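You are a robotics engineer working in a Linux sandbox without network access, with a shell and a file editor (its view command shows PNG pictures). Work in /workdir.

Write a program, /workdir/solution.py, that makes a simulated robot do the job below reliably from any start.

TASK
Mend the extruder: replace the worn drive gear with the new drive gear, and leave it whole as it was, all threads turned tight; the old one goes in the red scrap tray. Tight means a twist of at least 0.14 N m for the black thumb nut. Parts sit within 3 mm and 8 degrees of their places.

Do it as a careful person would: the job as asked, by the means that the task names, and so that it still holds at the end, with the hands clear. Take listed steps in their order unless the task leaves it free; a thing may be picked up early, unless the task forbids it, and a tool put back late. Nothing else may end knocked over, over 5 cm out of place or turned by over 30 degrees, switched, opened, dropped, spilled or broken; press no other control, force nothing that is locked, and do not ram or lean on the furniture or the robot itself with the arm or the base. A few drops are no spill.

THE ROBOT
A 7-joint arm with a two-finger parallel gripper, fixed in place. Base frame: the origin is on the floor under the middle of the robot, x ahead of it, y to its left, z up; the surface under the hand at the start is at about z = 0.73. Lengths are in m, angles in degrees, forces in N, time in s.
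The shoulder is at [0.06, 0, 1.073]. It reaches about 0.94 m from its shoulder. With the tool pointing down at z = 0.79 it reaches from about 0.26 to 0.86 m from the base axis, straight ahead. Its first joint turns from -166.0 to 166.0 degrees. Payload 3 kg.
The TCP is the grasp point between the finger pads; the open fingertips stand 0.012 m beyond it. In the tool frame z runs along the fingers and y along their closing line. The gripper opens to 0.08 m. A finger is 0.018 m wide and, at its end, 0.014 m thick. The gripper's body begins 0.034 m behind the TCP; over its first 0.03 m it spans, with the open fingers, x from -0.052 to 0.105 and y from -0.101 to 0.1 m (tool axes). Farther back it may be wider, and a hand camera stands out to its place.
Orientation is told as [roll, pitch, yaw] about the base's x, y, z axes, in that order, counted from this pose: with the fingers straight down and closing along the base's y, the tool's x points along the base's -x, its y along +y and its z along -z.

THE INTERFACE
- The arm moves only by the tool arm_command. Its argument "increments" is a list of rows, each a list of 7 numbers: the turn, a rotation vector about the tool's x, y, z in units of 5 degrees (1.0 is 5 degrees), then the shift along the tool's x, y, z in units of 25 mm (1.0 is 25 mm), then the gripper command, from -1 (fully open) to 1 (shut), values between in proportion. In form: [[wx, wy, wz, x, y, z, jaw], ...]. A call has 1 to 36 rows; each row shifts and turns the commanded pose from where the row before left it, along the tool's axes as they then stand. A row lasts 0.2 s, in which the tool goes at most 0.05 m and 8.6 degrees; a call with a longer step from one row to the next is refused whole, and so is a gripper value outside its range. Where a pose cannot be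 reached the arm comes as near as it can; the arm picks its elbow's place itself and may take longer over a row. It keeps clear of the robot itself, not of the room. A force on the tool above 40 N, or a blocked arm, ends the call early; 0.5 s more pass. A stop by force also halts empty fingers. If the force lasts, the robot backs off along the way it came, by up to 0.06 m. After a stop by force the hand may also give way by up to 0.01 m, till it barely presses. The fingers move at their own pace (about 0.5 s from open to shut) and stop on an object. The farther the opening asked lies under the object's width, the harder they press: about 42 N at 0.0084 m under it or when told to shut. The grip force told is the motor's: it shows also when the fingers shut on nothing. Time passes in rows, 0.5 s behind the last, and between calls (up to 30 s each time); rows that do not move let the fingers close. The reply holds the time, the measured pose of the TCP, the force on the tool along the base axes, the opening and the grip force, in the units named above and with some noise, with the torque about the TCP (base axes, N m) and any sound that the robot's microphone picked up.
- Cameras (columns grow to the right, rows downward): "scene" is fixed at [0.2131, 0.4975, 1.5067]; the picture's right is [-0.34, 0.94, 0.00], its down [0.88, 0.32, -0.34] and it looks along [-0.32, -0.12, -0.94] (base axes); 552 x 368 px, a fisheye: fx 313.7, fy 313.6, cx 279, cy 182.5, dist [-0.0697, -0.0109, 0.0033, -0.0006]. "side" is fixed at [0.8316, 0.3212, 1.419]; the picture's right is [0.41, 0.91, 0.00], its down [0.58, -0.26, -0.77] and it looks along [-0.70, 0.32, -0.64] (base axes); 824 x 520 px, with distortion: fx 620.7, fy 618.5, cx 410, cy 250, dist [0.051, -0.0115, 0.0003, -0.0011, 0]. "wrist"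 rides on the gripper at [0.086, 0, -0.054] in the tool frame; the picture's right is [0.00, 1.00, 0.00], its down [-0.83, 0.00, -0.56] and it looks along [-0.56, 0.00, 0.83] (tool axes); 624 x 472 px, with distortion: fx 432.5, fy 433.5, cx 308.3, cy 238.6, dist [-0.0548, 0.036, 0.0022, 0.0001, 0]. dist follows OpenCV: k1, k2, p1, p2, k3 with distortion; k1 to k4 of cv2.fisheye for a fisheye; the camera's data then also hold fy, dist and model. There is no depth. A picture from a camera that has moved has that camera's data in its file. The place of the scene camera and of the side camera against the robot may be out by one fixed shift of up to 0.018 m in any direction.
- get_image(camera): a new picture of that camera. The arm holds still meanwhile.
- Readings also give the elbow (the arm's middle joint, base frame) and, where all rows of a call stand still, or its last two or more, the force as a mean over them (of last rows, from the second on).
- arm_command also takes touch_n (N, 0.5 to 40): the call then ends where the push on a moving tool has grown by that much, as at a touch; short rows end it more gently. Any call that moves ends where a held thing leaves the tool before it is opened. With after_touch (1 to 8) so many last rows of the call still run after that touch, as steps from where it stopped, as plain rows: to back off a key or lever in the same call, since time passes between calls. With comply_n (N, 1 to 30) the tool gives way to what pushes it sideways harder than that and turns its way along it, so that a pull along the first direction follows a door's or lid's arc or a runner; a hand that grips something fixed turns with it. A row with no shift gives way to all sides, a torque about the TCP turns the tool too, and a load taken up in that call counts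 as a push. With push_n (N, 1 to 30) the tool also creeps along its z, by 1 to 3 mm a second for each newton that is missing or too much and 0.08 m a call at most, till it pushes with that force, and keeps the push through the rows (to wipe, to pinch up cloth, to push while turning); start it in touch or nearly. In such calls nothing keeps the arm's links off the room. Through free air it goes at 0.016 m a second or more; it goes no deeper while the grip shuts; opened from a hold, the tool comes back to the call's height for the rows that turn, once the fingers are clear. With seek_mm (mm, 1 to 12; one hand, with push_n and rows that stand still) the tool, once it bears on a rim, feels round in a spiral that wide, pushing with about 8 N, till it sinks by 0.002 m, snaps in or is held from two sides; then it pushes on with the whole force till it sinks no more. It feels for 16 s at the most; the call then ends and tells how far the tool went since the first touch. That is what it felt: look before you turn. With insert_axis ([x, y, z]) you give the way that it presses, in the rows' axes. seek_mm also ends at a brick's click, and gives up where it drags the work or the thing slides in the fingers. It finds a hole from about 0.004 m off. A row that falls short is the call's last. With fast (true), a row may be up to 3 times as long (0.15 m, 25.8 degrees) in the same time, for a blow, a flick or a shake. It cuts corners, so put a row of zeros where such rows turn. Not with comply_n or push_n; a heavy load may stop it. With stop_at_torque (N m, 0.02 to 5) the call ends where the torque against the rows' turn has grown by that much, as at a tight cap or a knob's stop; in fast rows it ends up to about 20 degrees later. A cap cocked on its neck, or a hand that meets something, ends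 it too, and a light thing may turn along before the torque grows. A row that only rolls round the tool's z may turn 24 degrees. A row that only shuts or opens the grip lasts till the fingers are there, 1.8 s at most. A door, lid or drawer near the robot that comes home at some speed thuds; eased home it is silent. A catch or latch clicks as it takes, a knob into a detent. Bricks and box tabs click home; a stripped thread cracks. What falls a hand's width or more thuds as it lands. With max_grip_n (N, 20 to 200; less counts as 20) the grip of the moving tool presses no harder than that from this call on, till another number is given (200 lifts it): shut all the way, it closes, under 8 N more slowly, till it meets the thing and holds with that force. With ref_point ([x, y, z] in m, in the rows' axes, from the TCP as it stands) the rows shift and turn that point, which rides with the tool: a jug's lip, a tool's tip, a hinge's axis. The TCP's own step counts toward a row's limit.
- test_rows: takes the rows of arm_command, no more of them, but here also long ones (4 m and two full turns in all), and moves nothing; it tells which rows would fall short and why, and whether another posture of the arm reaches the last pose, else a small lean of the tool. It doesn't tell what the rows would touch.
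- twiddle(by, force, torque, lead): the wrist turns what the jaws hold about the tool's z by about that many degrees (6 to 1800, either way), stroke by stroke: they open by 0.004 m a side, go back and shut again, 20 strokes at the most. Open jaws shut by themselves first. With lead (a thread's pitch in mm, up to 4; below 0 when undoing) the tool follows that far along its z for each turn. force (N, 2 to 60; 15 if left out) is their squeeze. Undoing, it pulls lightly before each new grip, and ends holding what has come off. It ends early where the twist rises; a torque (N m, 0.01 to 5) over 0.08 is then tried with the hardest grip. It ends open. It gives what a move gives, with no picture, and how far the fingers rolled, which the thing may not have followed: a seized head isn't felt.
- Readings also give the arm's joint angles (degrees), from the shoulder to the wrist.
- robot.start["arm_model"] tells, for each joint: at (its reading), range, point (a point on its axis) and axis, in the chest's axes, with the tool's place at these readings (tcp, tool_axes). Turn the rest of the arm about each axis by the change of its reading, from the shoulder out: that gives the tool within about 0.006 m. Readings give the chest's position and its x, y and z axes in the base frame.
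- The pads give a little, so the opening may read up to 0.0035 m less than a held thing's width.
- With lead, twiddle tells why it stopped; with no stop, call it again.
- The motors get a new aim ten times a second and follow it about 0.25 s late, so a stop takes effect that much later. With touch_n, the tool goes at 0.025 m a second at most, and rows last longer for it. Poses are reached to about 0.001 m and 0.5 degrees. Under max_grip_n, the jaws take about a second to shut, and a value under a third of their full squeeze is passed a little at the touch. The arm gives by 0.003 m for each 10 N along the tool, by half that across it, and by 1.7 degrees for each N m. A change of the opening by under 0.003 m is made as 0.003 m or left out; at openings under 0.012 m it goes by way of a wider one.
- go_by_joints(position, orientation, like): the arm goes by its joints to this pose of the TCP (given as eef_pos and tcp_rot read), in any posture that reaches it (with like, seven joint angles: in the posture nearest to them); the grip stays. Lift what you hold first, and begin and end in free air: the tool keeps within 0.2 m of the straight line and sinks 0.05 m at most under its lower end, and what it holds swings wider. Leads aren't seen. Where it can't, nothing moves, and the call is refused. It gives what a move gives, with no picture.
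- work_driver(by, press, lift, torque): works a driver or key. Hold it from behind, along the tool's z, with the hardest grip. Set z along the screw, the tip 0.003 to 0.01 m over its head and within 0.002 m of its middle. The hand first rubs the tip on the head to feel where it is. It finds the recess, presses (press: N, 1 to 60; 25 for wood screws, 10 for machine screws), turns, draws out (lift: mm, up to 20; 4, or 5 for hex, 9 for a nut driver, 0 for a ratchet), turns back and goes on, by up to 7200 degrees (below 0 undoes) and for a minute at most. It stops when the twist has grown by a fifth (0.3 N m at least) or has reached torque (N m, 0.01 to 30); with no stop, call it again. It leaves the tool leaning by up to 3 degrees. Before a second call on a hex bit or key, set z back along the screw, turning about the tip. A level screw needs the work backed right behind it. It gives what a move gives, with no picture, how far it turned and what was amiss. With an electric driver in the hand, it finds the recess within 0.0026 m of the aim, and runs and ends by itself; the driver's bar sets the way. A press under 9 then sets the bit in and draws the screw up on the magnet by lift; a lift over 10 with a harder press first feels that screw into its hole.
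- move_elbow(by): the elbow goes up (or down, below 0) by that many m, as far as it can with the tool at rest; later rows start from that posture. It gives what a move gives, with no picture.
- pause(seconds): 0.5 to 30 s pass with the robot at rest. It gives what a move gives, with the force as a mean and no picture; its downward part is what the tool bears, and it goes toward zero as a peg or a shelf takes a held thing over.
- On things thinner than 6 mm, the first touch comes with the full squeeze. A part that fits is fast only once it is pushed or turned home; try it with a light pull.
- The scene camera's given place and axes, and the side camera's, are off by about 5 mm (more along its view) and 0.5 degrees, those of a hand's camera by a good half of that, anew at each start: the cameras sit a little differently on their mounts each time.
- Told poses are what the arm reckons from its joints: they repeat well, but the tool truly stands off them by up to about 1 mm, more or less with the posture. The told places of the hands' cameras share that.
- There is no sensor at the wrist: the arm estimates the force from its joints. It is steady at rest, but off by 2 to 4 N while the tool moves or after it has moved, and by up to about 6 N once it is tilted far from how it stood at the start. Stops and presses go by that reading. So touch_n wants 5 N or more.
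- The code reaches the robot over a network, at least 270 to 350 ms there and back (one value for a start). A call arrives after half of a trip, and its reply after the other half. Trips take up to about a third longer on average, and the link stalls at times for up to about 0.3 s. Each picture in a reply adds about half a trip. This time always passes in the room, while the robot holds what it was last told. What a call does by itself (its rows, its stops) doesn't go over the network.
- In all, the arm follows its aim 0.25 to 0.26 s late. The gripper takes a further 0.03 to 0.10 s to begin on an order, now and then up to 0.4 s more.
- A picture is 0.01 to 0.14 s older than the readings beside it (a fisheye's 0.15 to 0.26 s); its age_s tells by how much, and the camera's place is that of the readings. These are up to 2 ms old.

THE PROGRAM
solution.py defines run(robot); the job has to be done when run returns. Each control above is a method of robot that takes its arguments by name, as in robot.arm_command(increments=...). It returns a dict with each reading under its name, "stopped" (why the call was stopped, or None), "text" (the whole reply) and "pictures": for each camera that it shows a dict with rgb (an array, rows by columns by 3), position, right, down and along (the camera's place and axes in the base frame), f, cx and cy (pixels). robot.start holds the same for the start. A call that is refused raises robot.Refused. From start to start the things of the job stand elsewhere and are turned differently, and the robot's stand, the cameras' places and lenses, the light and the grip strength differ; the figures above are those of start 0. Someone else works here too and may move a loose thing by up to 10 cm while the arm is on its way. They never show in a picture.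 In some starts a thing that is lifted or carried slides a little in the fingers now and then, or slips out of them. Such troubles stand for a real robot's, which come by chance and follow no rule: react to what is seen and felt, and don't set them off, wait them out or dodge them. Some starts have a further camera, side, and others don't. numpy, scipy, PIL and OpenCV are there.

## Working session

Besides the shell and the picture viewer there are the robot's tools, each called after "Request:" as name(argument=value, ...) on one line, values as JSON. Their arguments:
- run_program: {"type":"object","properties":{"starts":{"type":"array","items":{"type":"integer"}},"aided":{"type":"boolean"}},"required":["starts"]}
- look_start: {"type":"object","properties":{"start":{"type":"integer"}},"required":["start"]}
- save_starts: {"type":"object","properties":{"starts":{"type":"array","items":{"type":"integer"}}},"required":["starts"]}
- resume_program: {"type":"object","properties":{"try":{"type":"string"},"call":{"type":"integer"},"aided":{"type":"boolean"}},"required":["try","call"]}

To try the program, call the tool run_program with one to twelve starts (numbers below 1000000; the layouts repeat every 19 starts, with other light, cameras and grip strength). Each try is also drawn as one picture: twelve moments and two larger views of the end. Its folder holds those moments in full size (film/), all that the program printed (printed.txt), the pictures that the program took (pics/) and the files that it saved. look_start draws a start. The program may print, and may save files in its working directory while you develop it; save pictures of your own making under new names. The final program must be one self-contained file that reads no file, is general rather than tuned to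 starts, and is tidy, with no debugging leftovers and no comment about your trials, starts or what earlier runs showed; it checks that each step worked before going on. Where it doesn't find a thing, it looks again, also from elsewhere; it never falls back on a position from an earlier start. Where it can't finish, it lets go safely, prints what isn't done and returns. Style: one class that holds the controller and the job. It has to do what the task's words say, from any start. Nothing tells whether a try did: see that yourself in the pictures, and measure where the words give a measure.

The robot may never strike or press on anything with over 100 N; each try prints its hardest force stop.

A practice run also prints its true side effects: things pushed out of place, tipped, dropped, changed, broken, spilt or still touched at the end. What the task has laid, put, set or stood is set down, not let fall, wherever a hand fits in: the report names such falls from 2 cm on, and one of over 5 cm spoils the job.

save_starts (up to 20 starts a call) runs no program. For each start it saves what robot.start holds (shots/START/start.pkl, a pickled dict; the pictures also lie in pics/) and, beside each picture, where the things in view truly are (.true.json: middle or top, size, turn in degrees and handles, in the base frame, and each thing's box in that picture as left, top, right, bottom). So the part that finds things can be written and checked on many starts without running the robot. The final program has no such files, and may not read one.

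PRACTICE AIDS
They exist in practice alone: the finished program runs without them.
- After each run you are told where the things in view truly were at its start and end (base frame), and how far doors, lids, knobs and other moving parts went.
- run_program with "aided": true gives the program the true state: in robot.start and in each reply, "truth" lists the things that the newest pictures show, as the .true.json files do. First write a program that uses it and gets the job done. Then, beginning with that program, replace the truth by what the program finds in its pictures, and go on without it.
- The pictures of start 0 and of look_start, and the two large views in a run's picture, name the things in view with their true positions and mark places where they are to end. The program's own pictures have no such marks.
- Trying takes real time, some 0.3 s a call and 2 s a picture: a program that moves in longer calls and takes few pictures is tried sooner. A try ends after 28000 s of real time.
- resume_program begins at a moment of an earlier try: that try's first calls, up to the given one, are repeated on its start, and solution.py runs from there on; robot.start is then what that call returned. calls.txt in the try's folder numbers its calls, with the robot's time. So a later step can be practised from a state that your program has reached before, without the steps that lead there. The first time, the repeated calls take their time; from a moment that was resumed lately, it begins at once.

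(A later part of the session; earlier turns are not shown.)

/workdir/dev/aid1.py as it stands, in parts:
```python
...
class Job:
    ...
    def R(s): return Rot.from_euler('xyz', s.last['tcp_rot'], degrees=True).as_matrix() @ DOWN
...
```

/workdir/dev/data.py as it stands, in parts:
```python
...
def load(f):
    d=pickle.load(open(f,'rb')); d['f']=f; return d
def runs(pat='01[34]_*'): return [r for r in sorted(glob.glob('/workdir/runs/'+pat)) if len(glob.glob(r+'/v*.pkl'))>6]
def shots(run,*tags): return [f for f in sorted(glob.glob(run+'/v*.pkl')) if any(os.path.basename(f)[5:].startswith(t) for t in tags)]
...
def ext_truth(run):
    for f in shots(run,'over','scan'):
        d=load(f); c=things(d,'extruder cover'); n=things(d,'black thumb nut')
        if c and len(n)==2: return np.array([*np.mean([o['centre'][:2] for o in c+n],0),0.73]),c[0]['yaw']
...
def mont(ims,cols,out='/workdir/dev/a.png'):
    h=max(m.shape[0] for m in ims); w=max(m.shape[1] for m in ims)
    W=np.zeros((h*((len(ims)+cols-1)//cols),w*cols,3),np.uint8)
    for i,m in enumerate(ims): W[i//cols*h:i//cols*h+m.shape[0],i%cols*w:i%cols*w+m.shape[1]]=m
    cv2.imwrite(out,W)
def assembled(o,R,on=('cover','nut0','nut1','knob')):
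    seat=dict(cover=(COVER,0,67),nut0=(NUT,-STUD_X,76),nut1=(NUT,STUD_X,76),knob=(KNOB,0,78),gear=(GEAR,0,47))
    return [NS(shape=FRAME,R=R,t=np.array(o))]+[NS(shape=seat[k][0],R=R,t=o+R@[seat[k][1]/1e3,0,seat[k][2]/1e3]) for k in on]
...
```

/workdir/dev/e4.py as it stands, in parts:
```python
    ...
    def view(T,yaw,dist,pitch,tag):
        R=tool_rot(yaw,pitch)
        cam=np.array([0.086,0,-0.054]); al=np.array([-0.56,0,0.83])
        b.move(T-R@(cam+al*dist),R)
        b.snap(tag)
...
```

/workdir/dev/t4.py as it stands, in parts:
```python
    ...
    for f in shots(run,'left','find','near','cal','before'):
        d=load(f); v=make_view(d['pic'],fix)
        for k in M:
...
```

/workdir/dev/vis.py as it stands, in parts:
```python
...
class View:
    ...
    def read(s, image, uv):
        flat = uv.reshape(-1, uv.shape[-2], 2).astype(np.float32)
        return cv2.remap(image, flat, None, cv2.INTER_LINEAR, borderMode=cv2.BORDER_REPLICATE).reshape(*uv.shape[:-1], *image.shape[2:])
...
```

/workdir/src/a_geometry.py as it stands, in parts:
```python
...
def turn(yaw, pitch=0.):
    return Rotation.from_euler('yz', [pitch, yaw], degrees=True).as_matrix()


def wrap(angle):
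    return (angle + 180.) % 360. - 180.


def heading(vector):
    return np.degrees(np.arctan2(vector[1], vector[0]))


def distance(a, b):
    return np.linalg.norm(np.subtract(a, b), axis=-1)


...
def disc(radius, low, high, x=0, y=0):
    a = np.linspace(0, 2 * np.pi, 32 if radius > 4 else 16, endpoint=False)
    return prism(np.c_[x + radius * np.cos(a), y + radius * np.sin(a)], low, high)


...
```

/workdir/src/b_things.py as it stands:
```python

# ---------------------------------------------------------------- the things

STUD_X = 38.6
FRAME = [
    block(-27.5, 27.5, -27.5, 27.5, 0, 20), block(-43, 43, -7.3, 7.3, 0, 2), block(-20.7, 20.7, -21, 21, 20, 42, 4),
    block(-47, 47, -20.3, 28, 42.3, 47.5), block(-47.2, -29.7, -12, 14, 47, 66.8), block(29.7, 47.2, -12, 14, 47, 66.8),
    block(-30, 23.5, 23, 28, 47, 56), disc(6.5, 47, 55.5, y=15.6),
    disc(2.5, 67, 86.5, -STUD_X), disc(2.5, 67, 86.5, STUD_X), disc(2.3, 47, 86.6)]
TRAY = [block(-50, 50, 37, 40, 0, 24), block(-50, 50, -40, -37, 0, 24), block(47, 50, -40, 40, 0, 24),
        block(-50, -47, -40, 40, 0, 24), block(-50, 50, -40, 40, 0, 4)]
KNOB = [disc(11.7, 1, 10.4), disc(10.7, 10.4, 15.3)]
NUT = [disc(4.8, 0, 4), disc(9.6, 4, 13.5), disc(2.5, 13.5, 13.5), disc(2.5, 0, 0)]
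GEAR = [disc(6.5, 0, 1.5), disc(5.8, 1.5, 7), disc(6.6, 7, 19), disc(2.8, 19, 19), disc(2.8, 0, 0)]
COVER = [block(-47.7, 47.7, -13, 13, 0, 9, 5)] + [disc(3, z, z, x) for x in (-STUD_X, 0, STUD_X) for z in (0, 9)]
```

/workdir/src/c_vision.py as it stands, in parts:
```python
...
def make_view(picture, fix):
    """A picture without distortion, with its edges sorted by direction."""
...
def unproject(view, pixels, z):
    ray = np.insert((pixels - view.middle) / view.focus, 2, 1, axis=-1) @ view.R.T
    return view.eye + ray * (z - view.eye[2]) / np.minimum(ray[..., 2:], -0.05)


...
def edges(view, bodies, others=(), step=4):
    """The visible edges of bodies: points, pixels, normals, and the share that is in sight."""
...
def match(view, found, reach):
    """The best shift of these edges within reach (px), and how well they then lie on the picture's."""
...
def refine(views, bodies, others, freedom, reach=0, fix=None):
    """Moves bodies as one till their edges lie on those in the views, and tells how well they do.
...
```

View /workdir/dev/a.png

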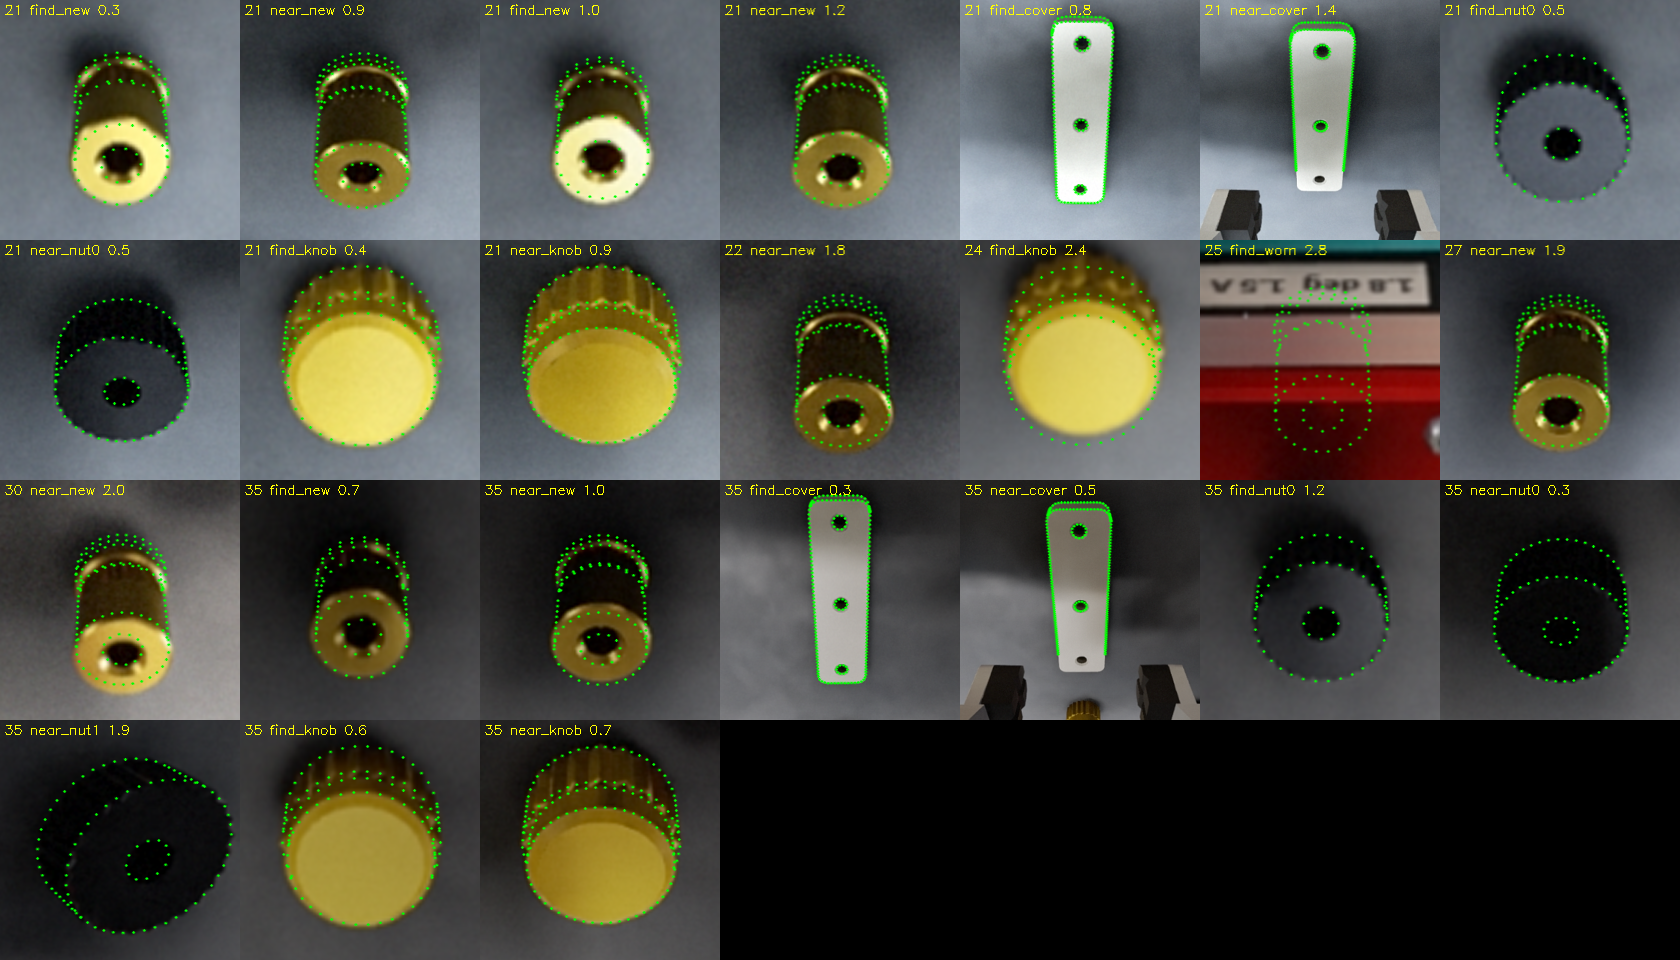

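```bash
cd /workdir/dev; free -m; sed -i "s/d=load(f); v=make_view(d\['pic'\],fix)$/d=load(f); v=make_view(d['pic'],fix); v.sectors=None; v.soft=v.rgb[:340]/" t4.py; export OMP_NUM_THREADS=1; time python t4.py
```

```text
               total        used        free      shared  buff/cache   available
Mem:            3984         261        3810          13          74        3723
Swap:              0           0           0
new 82 [[6.44, 0.08, 1.33], [6.48, 3.06, 7.98], [6.8, 8.25, 18.32], [2.55, 18.36, 18.05]]
worn 12 [[6.5, 0.81, 0.83], [6.64, 1.33, 9.42], [6.78, 9.77, 19.25], [2.99, 19.24, 19.52]]
nut 115 [[9.61, 4.06, 13.41], [2.58, 13.41, 13.74]]
knob 107 [[11.57, 0.22, 10.13], [10.91, 9.97, 15.1]]
real	0m31.856s
user	0m27.198s
sys	0m2.560s
```

View /workdir/dev/a.png

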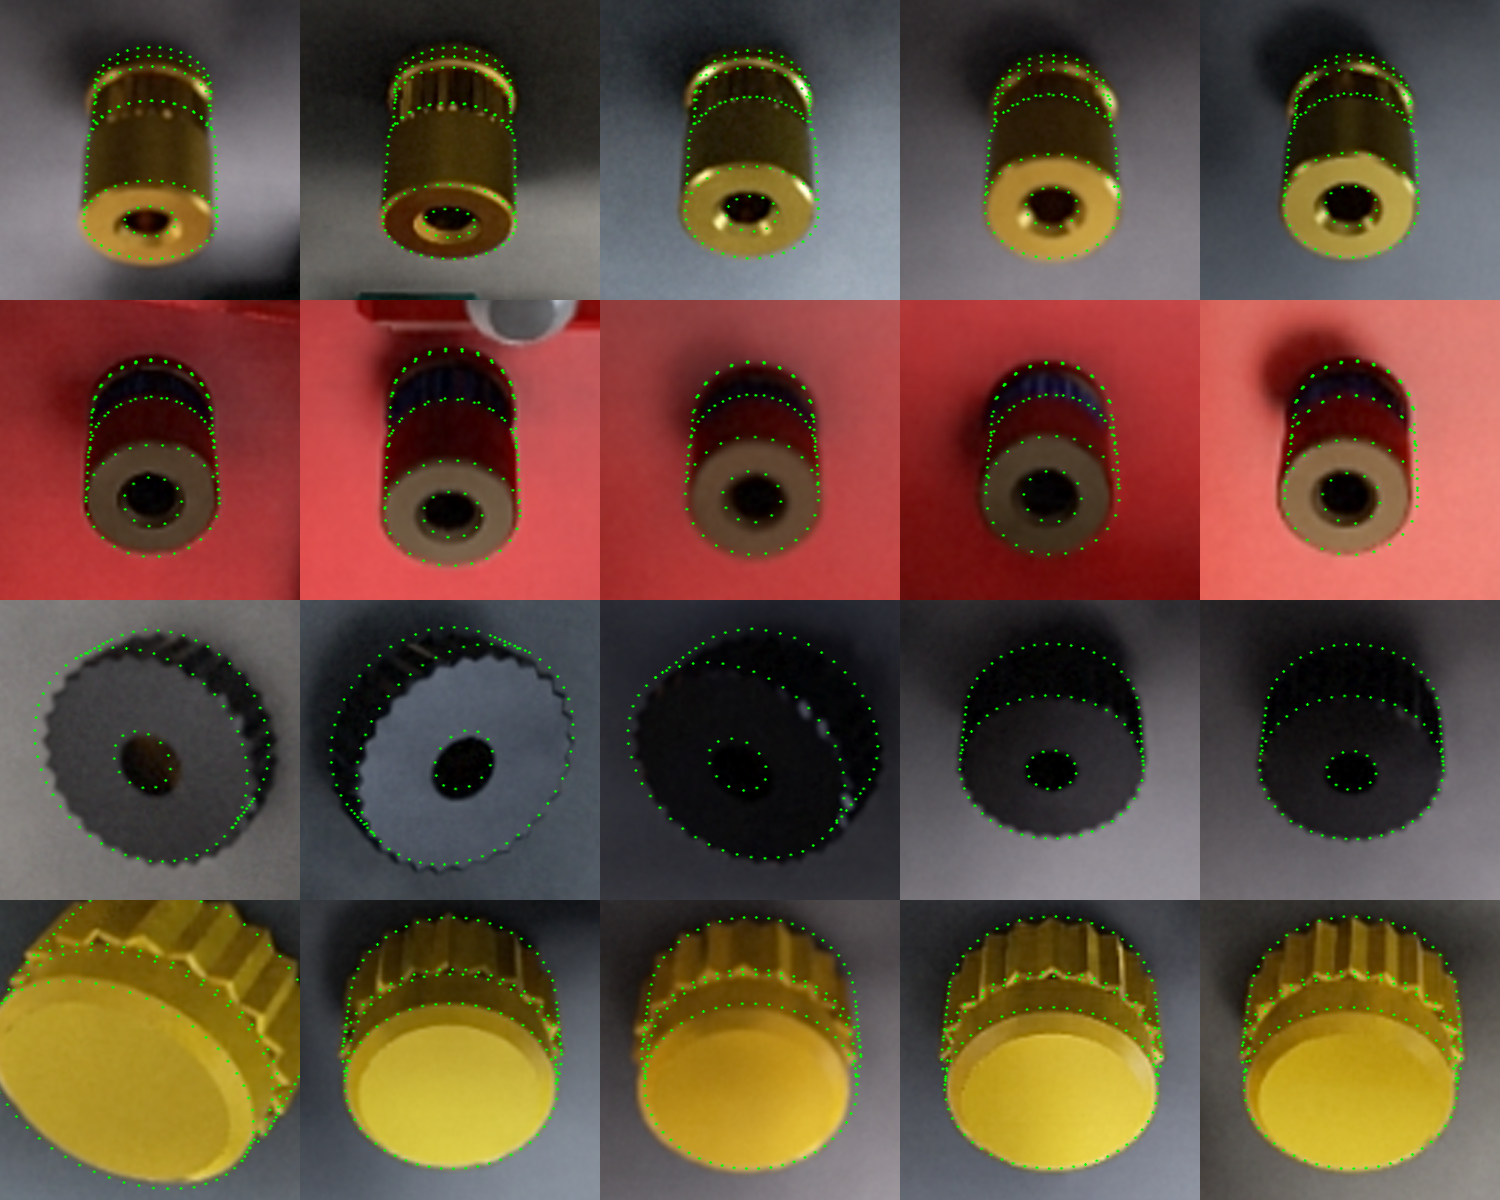

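```bash
cd /workdir && python - <<'E'
s=open('src/b_things.py').read()
import re
s=re.sub(r"KNOB = .*","KNOB = [disc(11.6, 0.4, 10.1), disc(10.9, 10.1, 15.2)]",s)
s=re.sub(r"NUT = .*","NUT = [disc(4.8, 0, 4), disc(9.6, 4, 13.5), disc(2.6, 13.5, 13.5), disc(2.6, 0, 0)]",s)
s=re.sub(r"GEAR = .*","GEAR = [disc(6.8, 0.3, 2.3), disc(6.4, 2.3, 8.5), disc(6.8, 8.5, 18.7), disc(2.7, 18.7, 18.7), disc(2.7, 0.3, 0.3)]",s)
open('src/b_things.py','w').write(s)
E
cat >> src/c_vision.py <<'E'

def yellow(view):
    r, g, b = np.moveaxis(view.soft, 2, 0)
    return (g > 0.6 * r) & (r > 0.85 * g) & (b + 8 < 0.62 * g)


def red(view):
    r, g, b = np.moveaxis(view.soft, 2, 0)
    return (r > 1.35 * g + 10) & (r > 1.35 * b + 10) & (g < 1.25 * b + 14)


def busy(view):
    return np.sqrt(view.tensor[..., 0] + view.tensor[..., 2]) > 0.022


def bare(view):
    """The pixels of the largest plain grey patch."""
    grey = np.ptp(view.soft, axis=2) < 0.36 * view.soft.max(2) + 8
    labels, _ = ndimage.label(ndimage.binary_opening(grey & ~busy(view), iterations=2))
    return labels == 1 + np.bincount(labels.ravel(), minlength=2)[1:].argmax()

E
cat > dev/t5.py <<'E'
from data import *
def find_ext(v):
    lab,n=ndimage.label(ndimage.binary_opening(yellow(v),iterations=2)); out=[]
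    for i in range(1,n+1):
        px=np.argwhere(lab==i)[:,::-1]; c=unproject(v,px.mean(0),0.73+0.087); size=np.sqrt(len(px))*distance(c,v.eye)/v.focus[0]
        if not 0.012<size<0.04: continue
        best=(0,)
        for yaw in range(0,360,6):
            bs=assembled(c-[0,0,0.087],turn(yaw)); e=edges(v,bs,step=6)
            if e.share<0.6: continue
            sh,sc=match(v,e,7)
            if sc>best[0]: best=(sc,bs)
        if not best[0]: continue
        sc=refine([v],best[1],[],(.02,.02,0,0,0,.2),7); out.append((sc,best[0],best[1],size))
    return sorted(out,key=lambda q:-q[0])
ims=[]
for run in runs():
    o,yaw=ext_truth(run)
    for f in shots(run,'scan','over')[:-1]:
        v=make_view(load(f)['pic'],np.zeros(6)); t0=time.time(); r=find_ext(v)
        print(f[-22:],'share %.2f'%edges(v,assembled(o,turn(yaw))).share,'%.1fs'%(time.time()-t0),[('%.2f %.2f err %.0f %.0f sz %.0f'%(s,m,distance(b[0].t,o)*1000,wrap(heading(b[0].R[:,0])-yaw),sz*1000)) for s,m,b,sz in r[:3]])
    m=v.rgb[:340,:,::-1].copy(); m[~bare(v)]//=2; m[busy(v)]=(0,255,0); m[yellow(v)]=(0,255,255); m[red(v)]=(0,0,255); ims.append(m)
mont(ims[1:],3)
E
cd dev; export OMP_NUM_THREADS=1; time python t5.py
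```

```text
3_start1/v000_scan.pkl share 0.43 0.0s []
3_start1/v001_over.pkl share 1.00 0.4s ['0.64 0.69 err 5 0 sz 22']
3_start4/v000_scan.pkl share 1.00 1.1s ['0.59 0.67 err 1 -0 sz 28', '0.30 0.37 err 272 173 sz 25', '0.24 0.35 err 132 175 sz 23']
3_start4/v001_over.pkl share 1.00 0.4s ['0.64 0.71 err 3 -0 sz 22']
_start21/v000_scan.pkl share 0.75 0.7s ['0.63 0.71 err 10 0 sz 27', '0.06 0.10 err 162 -119 sz 12']
_start21/v001_scan.pkl share 0.82 1.1s ['0.65 0.72 err 8 -0 sz 20', '0.16 0.16 err 418 -90 sz 26', '0.09 0.09 err 404 -90 sz 36']
_start21/v002_over.pkl share 1.00 0.4s ['0.66 0.74 err 6 -0 sz 21']
_start22/v000_scan.pkl share 0.67 1.1s ['0.65 0.57 err 1 0 sz 15', '0.14 0.16 err 472 -90 sz 13', '0.14 0.15 err 452 -90 sz 23']
_start22/v001_scan.pkl share 0.00 4.4s ['0.18 0.20 err 459 91 sz 16', '0.16 0.17 err 583 -37 sz 19', '0.14 0.16 err 578 -33 sz 17']
_start22/v002_scan.pkl share 1.00 0.4s ['0.67 0.74 err 5 -0 sz 22']
_start22/v003_over.pkl share 1.00 0.8s ['0.69 0.77 err 3 -0 sz 22', '0.05 0.08 err 175 100 sz 13']
_start24/v000_scan.pkl share 0.73 1.3s ['0.59 0.67 err 2 -0 sz 12', '0.10 0.11 err 390 -91 sz 24', '0.08 0.13 err 417 119 sz 19']
_start24/v001_over.pkl share 1.00 0.4s ['0.59 0.74 err 2 -1 sz 21']
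_start25/v000_scan.pkl share 0.00 2.8s ['0.20 0.25 err 846 -177 sz 12', '0.17 0.13 err 596 2 sz 15', '0.16 0.25 err 816 2 sz 14']
_start25/v001_scan.pkl share 0.00 5.6s ['0.17 0.24 err 551 81 sz 40', '0.13 0.14 err 921 160 sz 15', '0.12 0.13 err 820 -179 sz 17']
_start25/v002_scan.pkl share 0.68 0.7s ['0.63 0.67 err 6 -0 sz 16', '0.05 0.07 err 430 -68 sz 17']
_start25/v003_over.pkl share 1.00 0.4s ['0.65 0.67 err 5 0 sz 15']
_start27/v000_scan.pkl share 0.00 0.8s ['0.12 0.12 err 510 174 sz 20', '0.11 0.13 err 532 177 sz 37']
_start27/v001_scan.pkl share 0.40 0.0s []
_start27/v002_over.pkl share 1.00 0.4s ['0.69 0.76 err 6 0 sz 21']
_start28/v000_scan.pkl share 0.00 0.3s ['0.25 0.37 err 660 62 sz 14']
_start28/v001_scan.pkl share 1.00 0.4s ['0.65 0.73 err 3 -0 sz 21']
_start28/v002_over.pkl share 1.00 0.5s ['0.66 0.72 err 4 1 sz 22']
_start29/v000_scan.pkl share 0.00 1.1s ['0.12 0.14 err 493 -93 sz 12', '0.10 0.11 err 430 -89 sz 17']
_start29/v001_scan.pkl share 0.00 0.8s ['0.12 0.11 err 589 -176 sz 23', '0.09 0.13 err 557 82 sz 22']
_start29/v002_scan.pkl share 1.00 1.9s ['0.64 0.74 err 2 0 sz 21', '0.37 0.52 err 193 -14 sz 22', '0.29 0.36 err 238 -172 sz 30']
_start29/v003_over.pkl share 1.00 0.4s ['0.64 0.74 err 2 0 sz 22']
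_start30/v000_scan.pkl share 1.00 1.0s ['0.59 0.72 err 1 0 sz 16', '0.38 0.54 err 183 -11 sz 28']
_start30/v001_over.pkl share 1.00 0.4s ['0.59 0.71 err 0 0 sz 16']
_start31/v000_scan.pkl share 0.01 1.4s ['0.22 0.34 err 161 3 sz 27', '0.12 0.11 err 561 -178 sz 17', '0.12 0.11 err 595 179 sz 12']
_start31/v001_scan.pkl share 0.00 5.7s ['0.16 0.15 err 843 0 sz 22', '0.15 0.15 err 832 -0 sz 13', '0.15 0.14 err 854 -180 sz 27']
_start31/v002_scan.pkl share 1.00 1.0s ['0.65 0.72 err 5 -0 sz 15', '0.26 0.33 err 165 -172 sz 29', '0.07 0.08 err 363 -90 sz 37']
_start31/v003_over.pkl share 1.00 0.4s ['0.65 0.72 err 5 -0 sz 16']
_start35/v000_scan.pkl share 0.20 0.7s ['0.26 0.35 err 200 173 sz 26', '0.11 0.10 err 406 -90 sz 22']
_start35/v001_scan.pkl share 0.00 1.4s ['0.10 0.10 err 557 171 sz 14', '0.08 0.10 err 470 -90 sz 19', '0.07 0.10 err 499 86 sz 34']
_start35/v002_scan.pkl share 1.00 1.3s ['0.68 0.72 err 5 0 sz 21', '0.28 0.36 err 203 -22 sz 18', '0.26 0.36 err 165 178 sz 26']
_start35/v003_over.pkl share 1.00 0.4s ['0.68 0.73 err 5 0 sz 22']
_start37/v000_scan.pkl share 1.00 0.4s ['0.56 0.68 err 3 -0 sz 27']
_start37/v001_over.pkl share 1.00 0.4s ['0.59 0.73 err 4 -0 sz 22']
real	0m45.417s
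user	0m43.777s
sys	0m0.139s
```

View /workdir/dev/a.png

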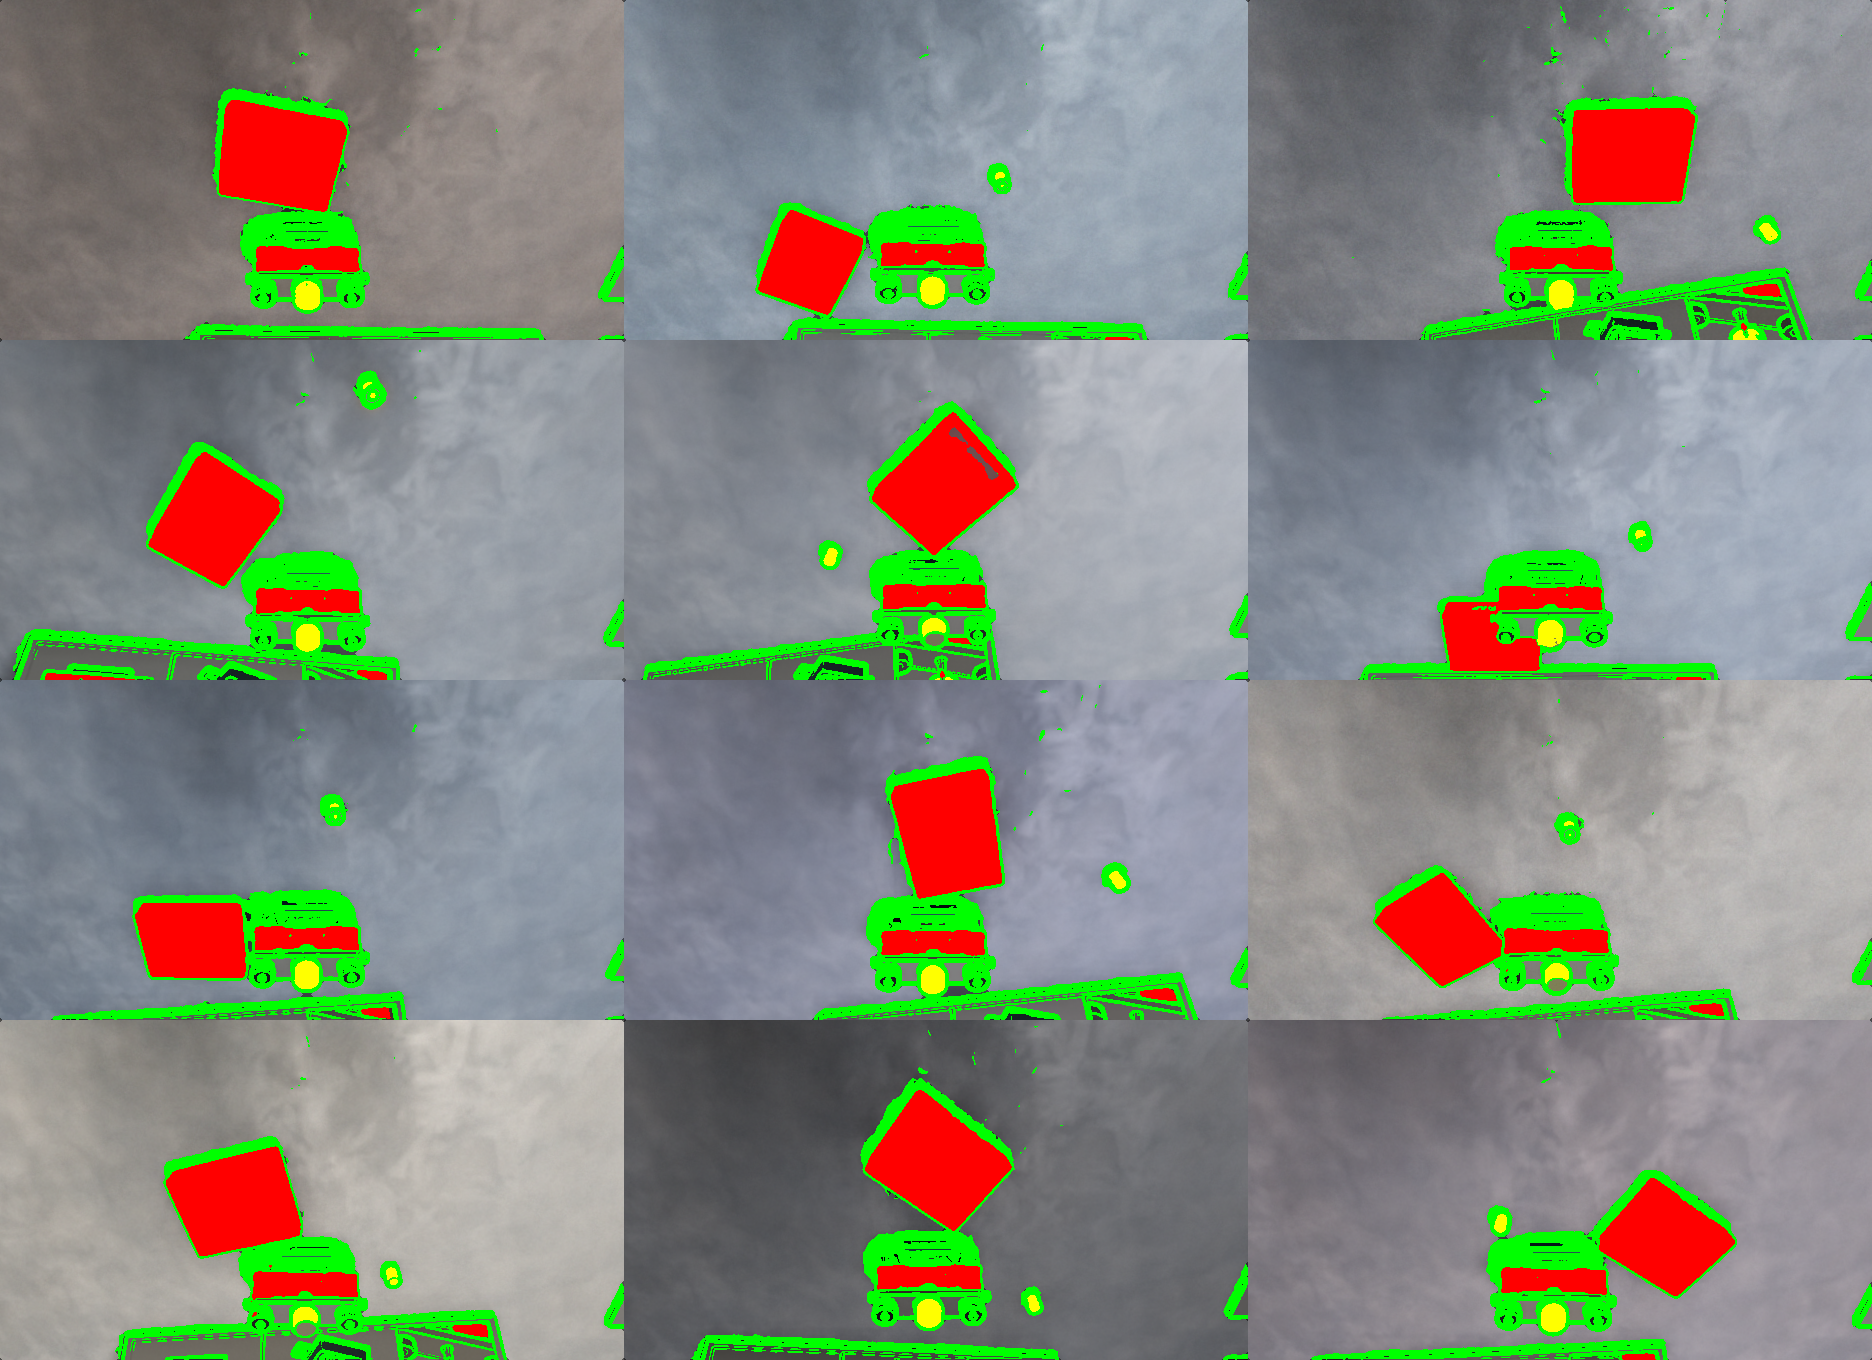

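```bash
cd /workdir; ls runs; grep -l "stop_at_torque\|twiddle" runs/*/solution.py; for r in $(grep -l "stop_at_torque\|twiddle" runs/*/solution.py | xargs -n1 dirname); do echo == $r; grep -h "stop_at_torque\|twiddle" $r/solution.py | cut -c1-220; done; grep -h "screw" runs/014_start21/printed.txt runs/014_start28/printed.txt| cut -c1-200
```

```text
002_start0
003_start0
004_start0
005_start0
006_start0
007_start0
008_start0
009_start0
010_start0
011_start0
012_start0
013_start1
013_start4
014_start21
014_start22
014_start24
014_start25
014_start26
014_start27
014_start28
014_start29
014_start30
014_start31
014_start35
014_start37
runs/003_start0/solution.py
runs/004_start0/solution.py
runs/005_start0/solution.py
runs/006_start0/solution.py
runs/007_start0/solution.py
runs/009_start0/solution.py
== runs/003_start0
    b.do('twiddle',by=-360,force=40,lead=-1.0)
    b.do('twiddle',by=-360,force=20,lead=-1.0)
== runs/004_start0
    b.do('twiddle',by=-1800,force=20,lead=-1.0)
== runs/005_start0
        b.do('twiddle',by=-360,force=20,lead=-0.8)
== runs/006_start0
        b.do('twiddle',by=-1800,force=20,lead=-0.8)
== runs/007_start0
        b.do('twiddle',by=1800,force=20,lead=0.8,torque=0.2)
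== runs/009_start0
        turn(-36,3,True); turn(36,36,stop_at_torque=X); b.move(b.p,tool_rot(146))
        turn(54,36,stop_at_torque=X)
        b.do('twiddle',by=200,force=20,lead=0.8,torque=X); print('  nut',yawof())
 447.2 screw 0 [0.012 0.721 0.817] 14.0 [-0.04, 0.12, -0.07] | [0.0133, 0.7213, 0.8242] [0.2, -0.2, 24.1] F [-1.3, 6.4, -3.5] w 0.0189 40.1 j7 61.2 
 510.8 screw 8 [0.012 0.721 0.813] -99.0 [0.15, 0.1, -0.06] | [0.0124, 0.7209, 0.82] [-0.1, 0.2, 23.9] F [0.6, -5.5, -2.1] w 0.0189 39.8 j7 61.7 
 519.0 screw 9 [0.012 0.721 0.813] -118.0 [0.07, -0.02, 0.13] | [0.0134, 0.721, 0.8206] [-0.1, -0.1, 24.0] F [1.0, -2.9, -0.2] w 0.0189 40.2 j7 62.2 
 526.7 screw 10 [0.012 0.721 0.813] -119.0 [-0.31, 0.14, 0.12] | [0.0132, 0.7209, 0.8204] [-0.1, 0.0, 24.0] F [2.0, -1.1, -2.1] w 0.0189 39.8 j7 62.3 
 561.5 screw 0 [0.089 0.735 0.817] 135.0 [-0.11, 0.12, 0.06] | [0.0892, 0.7345, 0.8249] [0.0, 0.2, 18.2] F [0.2, 3.0, -2.7] w 0.0186 40.3 j7 59.2 
 625.9 screw 8 [0.089 0.735 0.813] 14.0 [0.09, 0.3, 0.06] | [0.0877, 0.7339, 0.821] [-0.3, 0.1, 17.8] F [-1.0, -10.2, 1.8] w 0.0189 39.9 j7 61.7 
 633.7 screw 9 [0.089 0.735 0.813] -15.0 [0.1, 0.08, 0.07] | [0.0902, 0.7347, 0.8197] [-0.2, 0.1, 17.6] F [1.4, -2.9, -1.0] w 0.0189 40.6 j7 61.7 
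 641.3 screw 10 [0.089 0.735 0.813] -16.0 [-0.1, 0.31, 0.1] | [0.0905, 0.7348, 0.8205] [-0.3, -0.4, 17.6] F [4.1, -1.2, -2.0] w 0.0189 39.8 j7 62.0 
 398.7 screw 0 [0.226 0.596 0.817] 119.0 [-0.32, -0.31, -0.09] | [0.2263, 0.5957, 0.8248] [0.1, 0.1, 5.0] F [-0.9, -2.1, 0.3] w 0.0186 51.8 j7 73.4 
 463.3 screw 8 [0.226 0.596 0.813] 1.0 [-0.35, -0.1, 0.23] | [0.2266, 0.5958, 0.8199] [0.0, 0.1, 4.7] F [0.5, 2.6, 0.8] w 0.019 41.8 j7 74.4 
 471.1 screw 9 [0.226 0.596 0.813] -13.0 [-0.43, -0.21, 0.09] | [0.2262, 0.5957, 0.8205] [0.0, -0.1, 4.6] F [-0.7, 2.7, 0.1] w 0.0186 41.0 j7 74.8 
 479.1 screw 10 [0.226 0.596 0.813] -14.0 [-0.3, -0.17, 0.02] | [0.2259, 0.5958, 0.8206] [0.0, 0.1, 4.6] F [0.5, 1.6, 0.6] w 0.0186 40.3 j7 74.7 
 512.6 screw 0 [0.304 0.591 0.817] 119.0 [-0.06, -0.17, 0.2] | [0.3047, 0.5907, 0.8248] [0.2, -0.1, -2.1] F [-0.5, 3.0, -2.5] w 0.0187 52.3 j7 71.3 
 577.0 screw 8 [0.304 0.591 0.813] -4.0 [-0.28, -0.07, 0.1] | [0.3042, 0.5909, 0.8195] [0.0, 0.0, -2.5] F [0.2, -0.7, 0.1] w 0.019 41.6 j7 72.1 
 585.6 screw 9 [0.304 0.591 0.813] -30.0 [0.02, 0.06, 0.04] | [0.3037, 0.5908, 0.8205] [0.1, -0.1, -2.5] F [-1.1, 1.3, 0.6] w 0.0187 40.7 j7 72.5 
 593.3 screw 10 [0.304 0.591 0.813] -30.0 [-0.32, -0.12, 0.0] | [0.3034, 0.5908, 0.8205] [0.0, -0.2, -2.4] F [-1.8, 1.2, 1.8] w 0.0187 40.1 j7 72.3 
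```

```bash
cd /workdir; cat runs/009_start0/solution.py | tail -32 | cut -c1-200; cut -c1-260 runs/009_start0/printed.txt | tail -50; grep -i "twiddle\|rolled\|twist" runs/007_start0/printed.txt | cut -c1-420 | head
```

```text
        pickle.dump({k:v for k,v in r.items()},open(f'{tag}.pkl','wb'))
        return r
    def things(s,name):
        return [o for o in s.r.start['truth'] if o['name']==name] 

def tr(b,names):
    r=b.last
    for o in r['truth']:
        if any(n in o['name'] for n in names): print('     truth',o['name'],o.get('centre'),o.get('yaw'),o.get('tilt'))
def run(robot):
    b=B(robot)
    def yawof():
        return [o['yaw'] for o in b.last['truth'] if 'nut' in o['name'] and o['centre'][2]>0.8]
    def turn(d,n=1,quiet=False,**k):
        b.last=robot.arm_command(increments=[[0,0,d/5/n,0,0,0,b.jaw]]*n,**k)
        l=b.last
        if not quiet: print('turn',d,n,k,'yaw',l['tcp_rot'][2],'Tz',l['wrist_torque'][2],'F',l['ft_force'],'w',l['gripper_width'],(l['stopped'] or '')[:20],[x for x in l['text'].split('\n') if 'heard'
    b.jaw=1-0.031/0.04
    b.move(b.p+[0,0,0.002])
    print('free'); 
    for X in (0.05,0.08,0.1,0.14,0.2):
        turn(-36,3,True); turn(36,36,stop_at_torque=X); b.move(b.p,tool_rot(146))
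    for X in (0.1,0.14,0.2,0.25,0.3,0.35,0.4,0.5,0.14,0.2,0.25,0.3,0.35):
        b.jaw=1; turn(0,1,True)
        turn(-25,5)
        turn(54,36,stop_at_torque=X)
        b.jaw=1-0.031/0.04; turn(0,1,True); b.move(b.p,tool_rot(146),tag='  back'); print('  nut',yawof())
    for X in (0.14,0.2,0.3,0.5):
        b.jaw=1; turn(0,1,True)
        turn(-40,5)
        b.do('twiddle',by=200,force=20,lead=0.8,torque=X); print('  nut',yawof())
        b.jaw=1-0.031/0.04;b.move([b.p[0],b.p[1],0.8205],tool_rot(146),tag='  back')
  back t 934.6 [0.3218, 0.682, 0.8199] [0.1, 0.1, 146.1] F [-0.4, -2.1, -1.4] T [0.35, 0.03, 0.08] w 0.0309 0.0 j7 -63.3 
  nut [-85.0]
turn -25 5 {} yaw 170.8 Tz 0.07 F [0.0, -1.0, -0.3] w 0.0189  [] [-67.0]
turn 54 36 {'stop_at_torque': 0.4} yaw 117.5 Tz 0.19 F [0.0, -2.2, 0.1] w 0.0189  [] [-93.0]
  back t 949.3 [0.3215, 0.6823, 0.8201] [0.0, 0.1, 146.3] F [-0.9, -2.7, -2.0] T [0.48, -0.04, 0.02] w 0.0309 0.0 j7 -63.4 
  nut [-93.0]
turn -25 5 {} yaw 170.9 Tz 0.02 F [-0.1, -2.5, 0.4] w 0.0189  [] [-69.0]
turn 54 36 {'stop_at_torque': 0.5} yaw 117.4 Tz 0.09 F [-0.1, -1.9, 0.2] w 0.0189  [] [-93.0]
  back t 967.6 [0.3212, 0.6823, 0.8201] [0.0, 0.0, 146.3] F [0.6, -1.9, -0.3] T [0.28, 0.19, -0.15] w 0.0309 0.1 j7 -63.5 
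  nut [-93.0]
turn -25 5 {} yaw 170.9 Tz -0.05 F [-2.0, -1.7, -1.4] w 0.0189  [] [-69.0]
turn 54 36 {'stop_at_torque': 0.14} yaw 162.3 Tz 0.02 F [0.0, -3.6, 0.0] w 0.0189 stopped in row 7: th [] [-77.0]
  back t 976.9 [0.3215, 0.6822, 0.82] [0.0, 0.0, 145.9] F [0.3, -2.3, -1.1] T [0.35, 0.0, -0.15] w 0.0309 0.0 j7 -63.2 
  nut [-77.0]
turn -25 5 {} yaw 171.1 Tz 0.07 F [-0.9, -0.8, -0.6] w 0.0189  [] [-52.0]
turn 54 36 {'stop_at_torque': 0.2} yaw 128.4 Tz -0.17 F [-1.7, -0.1, -0.2] w 0.0189 stopped in row 30: t [] [-82.0]
  back t 991.1 [0.3214, 0.6826, 0.8202] [0.0, 0.1, 146.3] F [-1.0, -1.4, -0.8] T [0.34, 0.01, -0.12] w 0.0309 0.1 j7 -63.5 
  nut [-82.0]
turn -25 5 {} yaw 171.0 Tz -0.07 F [0.6, -3.5, -0.3] w 0.0189  [] [-65.0]
turn 54 36 {'stop_at_torque': 0.25} yaw 155.3 Tz -0.07 F [0.0, -3.0, -0.3] w 0.0189 stopped in row 12: t [] [-80.0]
  back t 1001.0 [0.3214, 0.682, 0.8197] [0.1, 0.0, 145.9] F [1.2, -2.2, 0.5] T [0.25, 0.29, 0.04] w 0.0309 0.1 j7 -63.2 
  nut [-80.0]
turn -25 5 {} yaw 170.9 Tz 0.01 F [-1.0, 0.1, 0.0] w 0.0189  [] [-56.0]
turn 54 36 {'stop_at_torque': 0.3} yaw 125.8 Tz 0.03 F [0.3, -1.8, -1.5] w 0.0189 stopped in row 31: t [] [-84.0]
  back t 1016.8 [0.3216, 0.6825, 0.8201] [0.0, 0.1, 146.5] F [0.8, -2.0, -1.2] T [0.35, 0.09, -0.11] w 0.0309 0.0 j7 -63.8 
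  nut [-84.0]
turn -25 5 {} yaw 171.4 Tz -0.01 F [0.1, -0.6, -0.3] w 0.0189  [] [-66.0]
turn 54 36 {'stop_at_torque': 0.35} yaw 140.5 Tz -0.03 F [0.1, -0.9, -0.9] w 0.0189 stopped in row 22: t [] [-92.0]
  back t 1029.5 [0.321, 0.6826, 0.8203] [0.0, 0.0, 146.2] F [1.2, -1.4, 0.9] T [0.27, 0.18, 0.05] w 0.0309 0.0 j7 -63.5 
  nut [-92.0]
turn -40 5 {} yaw -173.5 Tz 0.05 F [-3.2, -7.2, 0.4] w 0.0189  [] [-54.0]
twiddle{'by': 200, 'force': 20, 'lead': 0.8, 'torque': 0.14} t 1044.2 [0.3212, 0.682, 0.8205] [0.1, 0.0, 164.5] F [-0.3, -1.8, -2.9] T [0.24, 0.07, -0.08] w 0.03 0.1 j7 -80.6 the twist at the wrist rose to the torque asked for
      ['mean force: [-0.16, -1.82, -2.76]', 'fingers rolled: 12.0', 'strokes: 2', 'stopped: the twist at the wrist rose to the torque asked for']
  nut [-73.0]
  back t 1045.7 [0.3209, 0.6818, 0.8205] [0.1, -0.1, 146.1] F [-0.6, -1.4, -0.3] T [0.19, 0.05, -0.12] w 0.03 0.1 j7 -63.6 
turn -40 5 {} yaw -173.8 Tz -0.01 F [-0.5, -2.5, -0.9] w 0.0189  [] [-33.0]
twiddle{'by': 200, 'force': 20, 'lead': 0.8, 'torque': 0.2} t 1058.7 [0.3223, 0.6814, 0.8199] [0.1, -0.1, -13.9] F [0.1, -1.3, -1.2] T [0.26, 0.03, -0.07] w 0.0311 0.0 j7 82.1 
      ['mean force: [-0.12, -0.91, -1.31]', 'fingers rolled: 200.0', 'strokes: 2']
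  nut [-80.0]
  back t 1064.2 [0.3221, 0.6816, 0.8199] [0.1, 0.2, 146.2] F [0.4, -1.1, -0.5] T [0.34, 0.02, 0.0] w 0.0311 0.0 j7 -63.4 
turn -40 5 {} yaw -174.0 Tz 0.05 F [0.1, 1.3, -1.6] w 0.0189  [] [-41.0]
twiddle{'by': 200, 'force': 20, 'lead': 0.8, 'torque': 0.3} t 1077.9 [0.3225, 0.6816, 0.82] [0.0, 0.0, -14.3] F [-0.9, -1.4, -1.5] T [0.34, -0.05, 0.07] w 0.0311 0.0 j7 82.7 
      ['mean force: [-1.04, -1.4, -1.42]', 'fingers rolled: 200.0', 'strokes: 2']
  nut [-80.0]
  back t 1083.5 [0.3224, 0.6817, 0.8195] [0.2, 0.1, 146.3] F [-0.1, -0.9, -0.6] T [0.1, -0.02, 0.0] w 0.0311 0.0 j7 -63.5 
turn -40 5 {} yaw -173.8 Tz 0.09 F [-0.2, -2.8, -0.9] w 0.0189  [] [-41.0]
twiddle{'by': 200, 'force': 20, 'lead': 0.8, 'torque': 0.5} t 1095.1 [0.321, 0.6814, 0.8198] [0.1, 0.1, -13.6] F [0.4, -2.1, -1.6] T [0.29, 0.15, -0.07] w 0.0311 0.1 j7 82.3 
      ['mean force: [0.13, -1.39, -1.39]', 'fingers rolled: 200.0', 'strokes: 2']
  nut [-80.0]
  back t 1100.7 [0.3214, 0.6812, 0.8198] [0.1, 0.2, 146.2] F [-0.5, -2.3, -1.2] T [0.37, 0.09, -0.07] w 0.0311 0.0 j7 -63.0 
twiddle{'by': 1800, 'force': 20, 'lead': 0.8, 'torque': 0.2} t 727.5 [0.3224, 0.6816, 0.8212] [0.2, 0.6, -42.3] F [-0.9, -1.1, -0.2] T [0.33, -0.09, -0.09] w 0.0302 0.0 j7 108.9 
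      ['mean force: [-0.99, -1.1, -0.13]', 'fingers rolled: 1110.0', 'strokes: 7']
twiddle{'by': 1800, 'force': 20, 'lead': 0.8, 'torque': 0.2} t 797.6 [0.322, 0.6818, 0.8186] [0.6, 0.4, -42.4] F [0.3, -2.0, -0.5] T [0.35, 0.19, -0.04] w 0.0304 0.0 j7 109.2 
      ['mean force: [0.35, -1.97, -0.46]', 'fingers rolled: 1080.0', 'strokes: 7']
twiddle{'by': 1800, 'force': 20, 'lead': 0.8, 'torque': 0.2} t 821.7 [0.3219, 0.6819, 0.8186] [-0.2, -0.4, 146.2] F [0.9, -1.1, -0.1] T [0.19, 0.19, -0.05] w 0.0313 0.1 j7 -62.6 the twist at the wrist rose to the torque asked for
      ['mean force: [0.92, -1.16, -0.02]', 'fingers rolled: 42.0', 'strokes: 2', 'stopped: the twist at the wrist rose to the torque asked for']
fingers rolled: 42.0
stopped: the twist at the wrist rose to the torque asked for
```

```bash
cd /workdir; cut -c1-130 runs/009_start0/printed.txt | grep -v "back t" | head -36; tail -5 runs/009_start0/calls.txt | cut -c1-200; ls runs/009_start0 runs/014_start21/film | head -30
```

```text
move t 823.3 [0.3219, 0.6821, 0.8207] [-0.2, -0.4, 146.2] F [0.8, 0.1, -0.7] T [0.16, 0.26, -0.1] w 0.0313 0.0 j7 -62.6 
free
turn 36 36 {'stop_at_torque': 0.05} yaw 146.1 Tz -0.01 F [0.2, -2.7, 0.1] w 0.0313  [] [-87.0]
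move t 834.1 [0.3215, 0.6822, 0.8205] [-0.3, -0.2, 146.2] F [0.3, -2.5, 0.1] T [0.26, 0.05, -0.01] w 0.0313 0.1 j7 -62.5 
turn 36 36 {'stop_at_torque': 0.08} yaw 179.7 Tz 0.16 F [0.0, -2.0, 0.5] w 0.0313 stopped in row 3: th [] [-87.0]
move t 839.3 [0.3215, 0.6815, 0.8203] [0.3, 0.0, 146.0] F [-1.2, -2.5, -0.5] T [0.39, -0.08, 0.06] w 0.0313 0.0 j7 -62.6 
turn 36 36 {'stop_at_torque': 0.1} yaw 171.4 Tz 0.09 F [-1.1, -1.0, -0.8] w 0.0313 stopped in row 12: t [] [-87.0]
move t 846.1 [0.3225, 0.6822, 0.8203] [0.0, -0.3, 145.9] F [0.3, -1.3, 0.2] T [0.19, 0.19, 0.1] w 0.0313 0.0 j7 -62.7 
turn 36 36 {'stop_at_torque': 0.14} yaw 146.0 Tz 0.02 F [-1.1, -1.3, 0.1] w 0.0313  [] [-87.0]
move t 856.8 [0.3218, 0.6814, 0.8199] [0.2, 0.3, 146.1] F [-0.2, -0.4, -0.2] T [0.13, 0.17, -0.02] w 0.0313 0.1 j7 -62.7 
turn 36 36 {'stop_at_torque': 0.2} yaw 146.2 Tz 0.02 F [0.5, -0.1, 0.0] w 0.0313  [] [-87.0]
move t 867.6 [0.3216, 0.6817, 0.8198] [-0.3, -0.2, 145.8] F [0.1, -0.1, -0.1] T [0.12, 0.06, -0.01] w 0.0313 0.1 j7 -62.6 
turn -25 5 {} yaw 171.0 Tz -0.09 F [3.0, 2.1, 0.4] w 0.0189  [] [-67.0]
turn 54 36 {'stop_at_torque': 0.1} yaw 168.1 Tz 0.02 F [1.3, -3.3, 0.6] w 0.0189 stopped in row 3: th [] [-70.0]
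  nut [-70.0]
turn -25 5 {} yaw 171.1 Tz -0.08 F [-1.6, -2.7, 1.0] w 0.0189  [] [-45.0]
turn 54 36 {'stop_at_torque': 0.14} yaw 160.8 Tz 0.04 F [0.0, -3.5, 1.2] w 0.0189 stopped in row 9: th [] [-55.0]
  nut [-55.0]
turn -25 5 {} yaw 170.9 Tz -0.06 F [-0.6, -1.4, -0.7] w 0.0187  [] [-30.0]
turn 54 36 {'stop_at_torque': 0.2} yaw 155.1 Tz 0.13 F [-0.5, -2.0, -1.0] w 0.0187 stopped in row 11: t [] [-46.0]
  nut [-46.0]
turn -25 5 {} yaw 171.1 Tz 0.04 F [-0.9, -1.0, -0.8] w 0.0189  [] [-21.0]
turn 54 36 {'stop_at_torque': 0.25} yaw 117.3 Tz -0.03 F [0.0, -0.7, 0.5] w 0.0189  [] [-75.0]
  nut [-75.0]
turn -25 5 {} yaw 170.6 Tz 0.04 F [-0.4, -0.8, 0.1] w 0.0189  [] [-50.0]
turn 54 36 {'stop_at_torque': 0.3} yaw 126.1 Tz -0.09 F [0.2, -0.8, -1.2] w 0.0189 stopped in row 32: t [] [-84.0]
  nut [-84.0]
turn -25 5 {} yaw 170.9 Tz 0.0 F [-0.1, -2.7, -0.4] w 0.0189  [] [-66.0]
turn 54 36 {'stop_at_torque': 0.35} yaw 151.5 Tz -0.03 F [-0.7, -2.7, 0.4] w 0.0189 stopped in row 14: t [] [-85.0]
  nut [-85.0]
turn -25 5 {} yaw 170.8 Tz 0.07 F [0.0, -1.0, -0.3] w 0.0189  [] [-67.0]
turn 54 36 {'stop_at_torque': 0.4} yaw 117.5 Tz 0.19 F [0.0, -2.2, 0.1] w 0.0189  [] [-93.0]
  nut [-93.0]
turn -25 5 {} yaw 170.9 Tz 0.02 F [-0.1, -2.5, 0.4] w 0.0189  [] [-69.0]
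turn 54 36 {'stop_at_torque': 0.5} yaw 117.4 Tz 0.09 F [-0.1, -1.9, 0.2] w 0.0189  [] [-93.0]
  nut [-93.0]
321 1083.5 s arm_command
322 1084.8 s arm_command
323 1086.7 s arm_command
324 1095.1 s twiddle
325 1100.7 s arm_command
runs/009_start0:
calls.txt
film
film.png
pics
printed.txt
solution.py

runs/014_start21/film:
00_0s.png
01_24s.png
02_60s.png
03_87s.png
04_118s.png
05_170s.png
06_216s.png
07_298s.png
08_370s.png
09_461s.png
10_637s.png
11_682s.png
```

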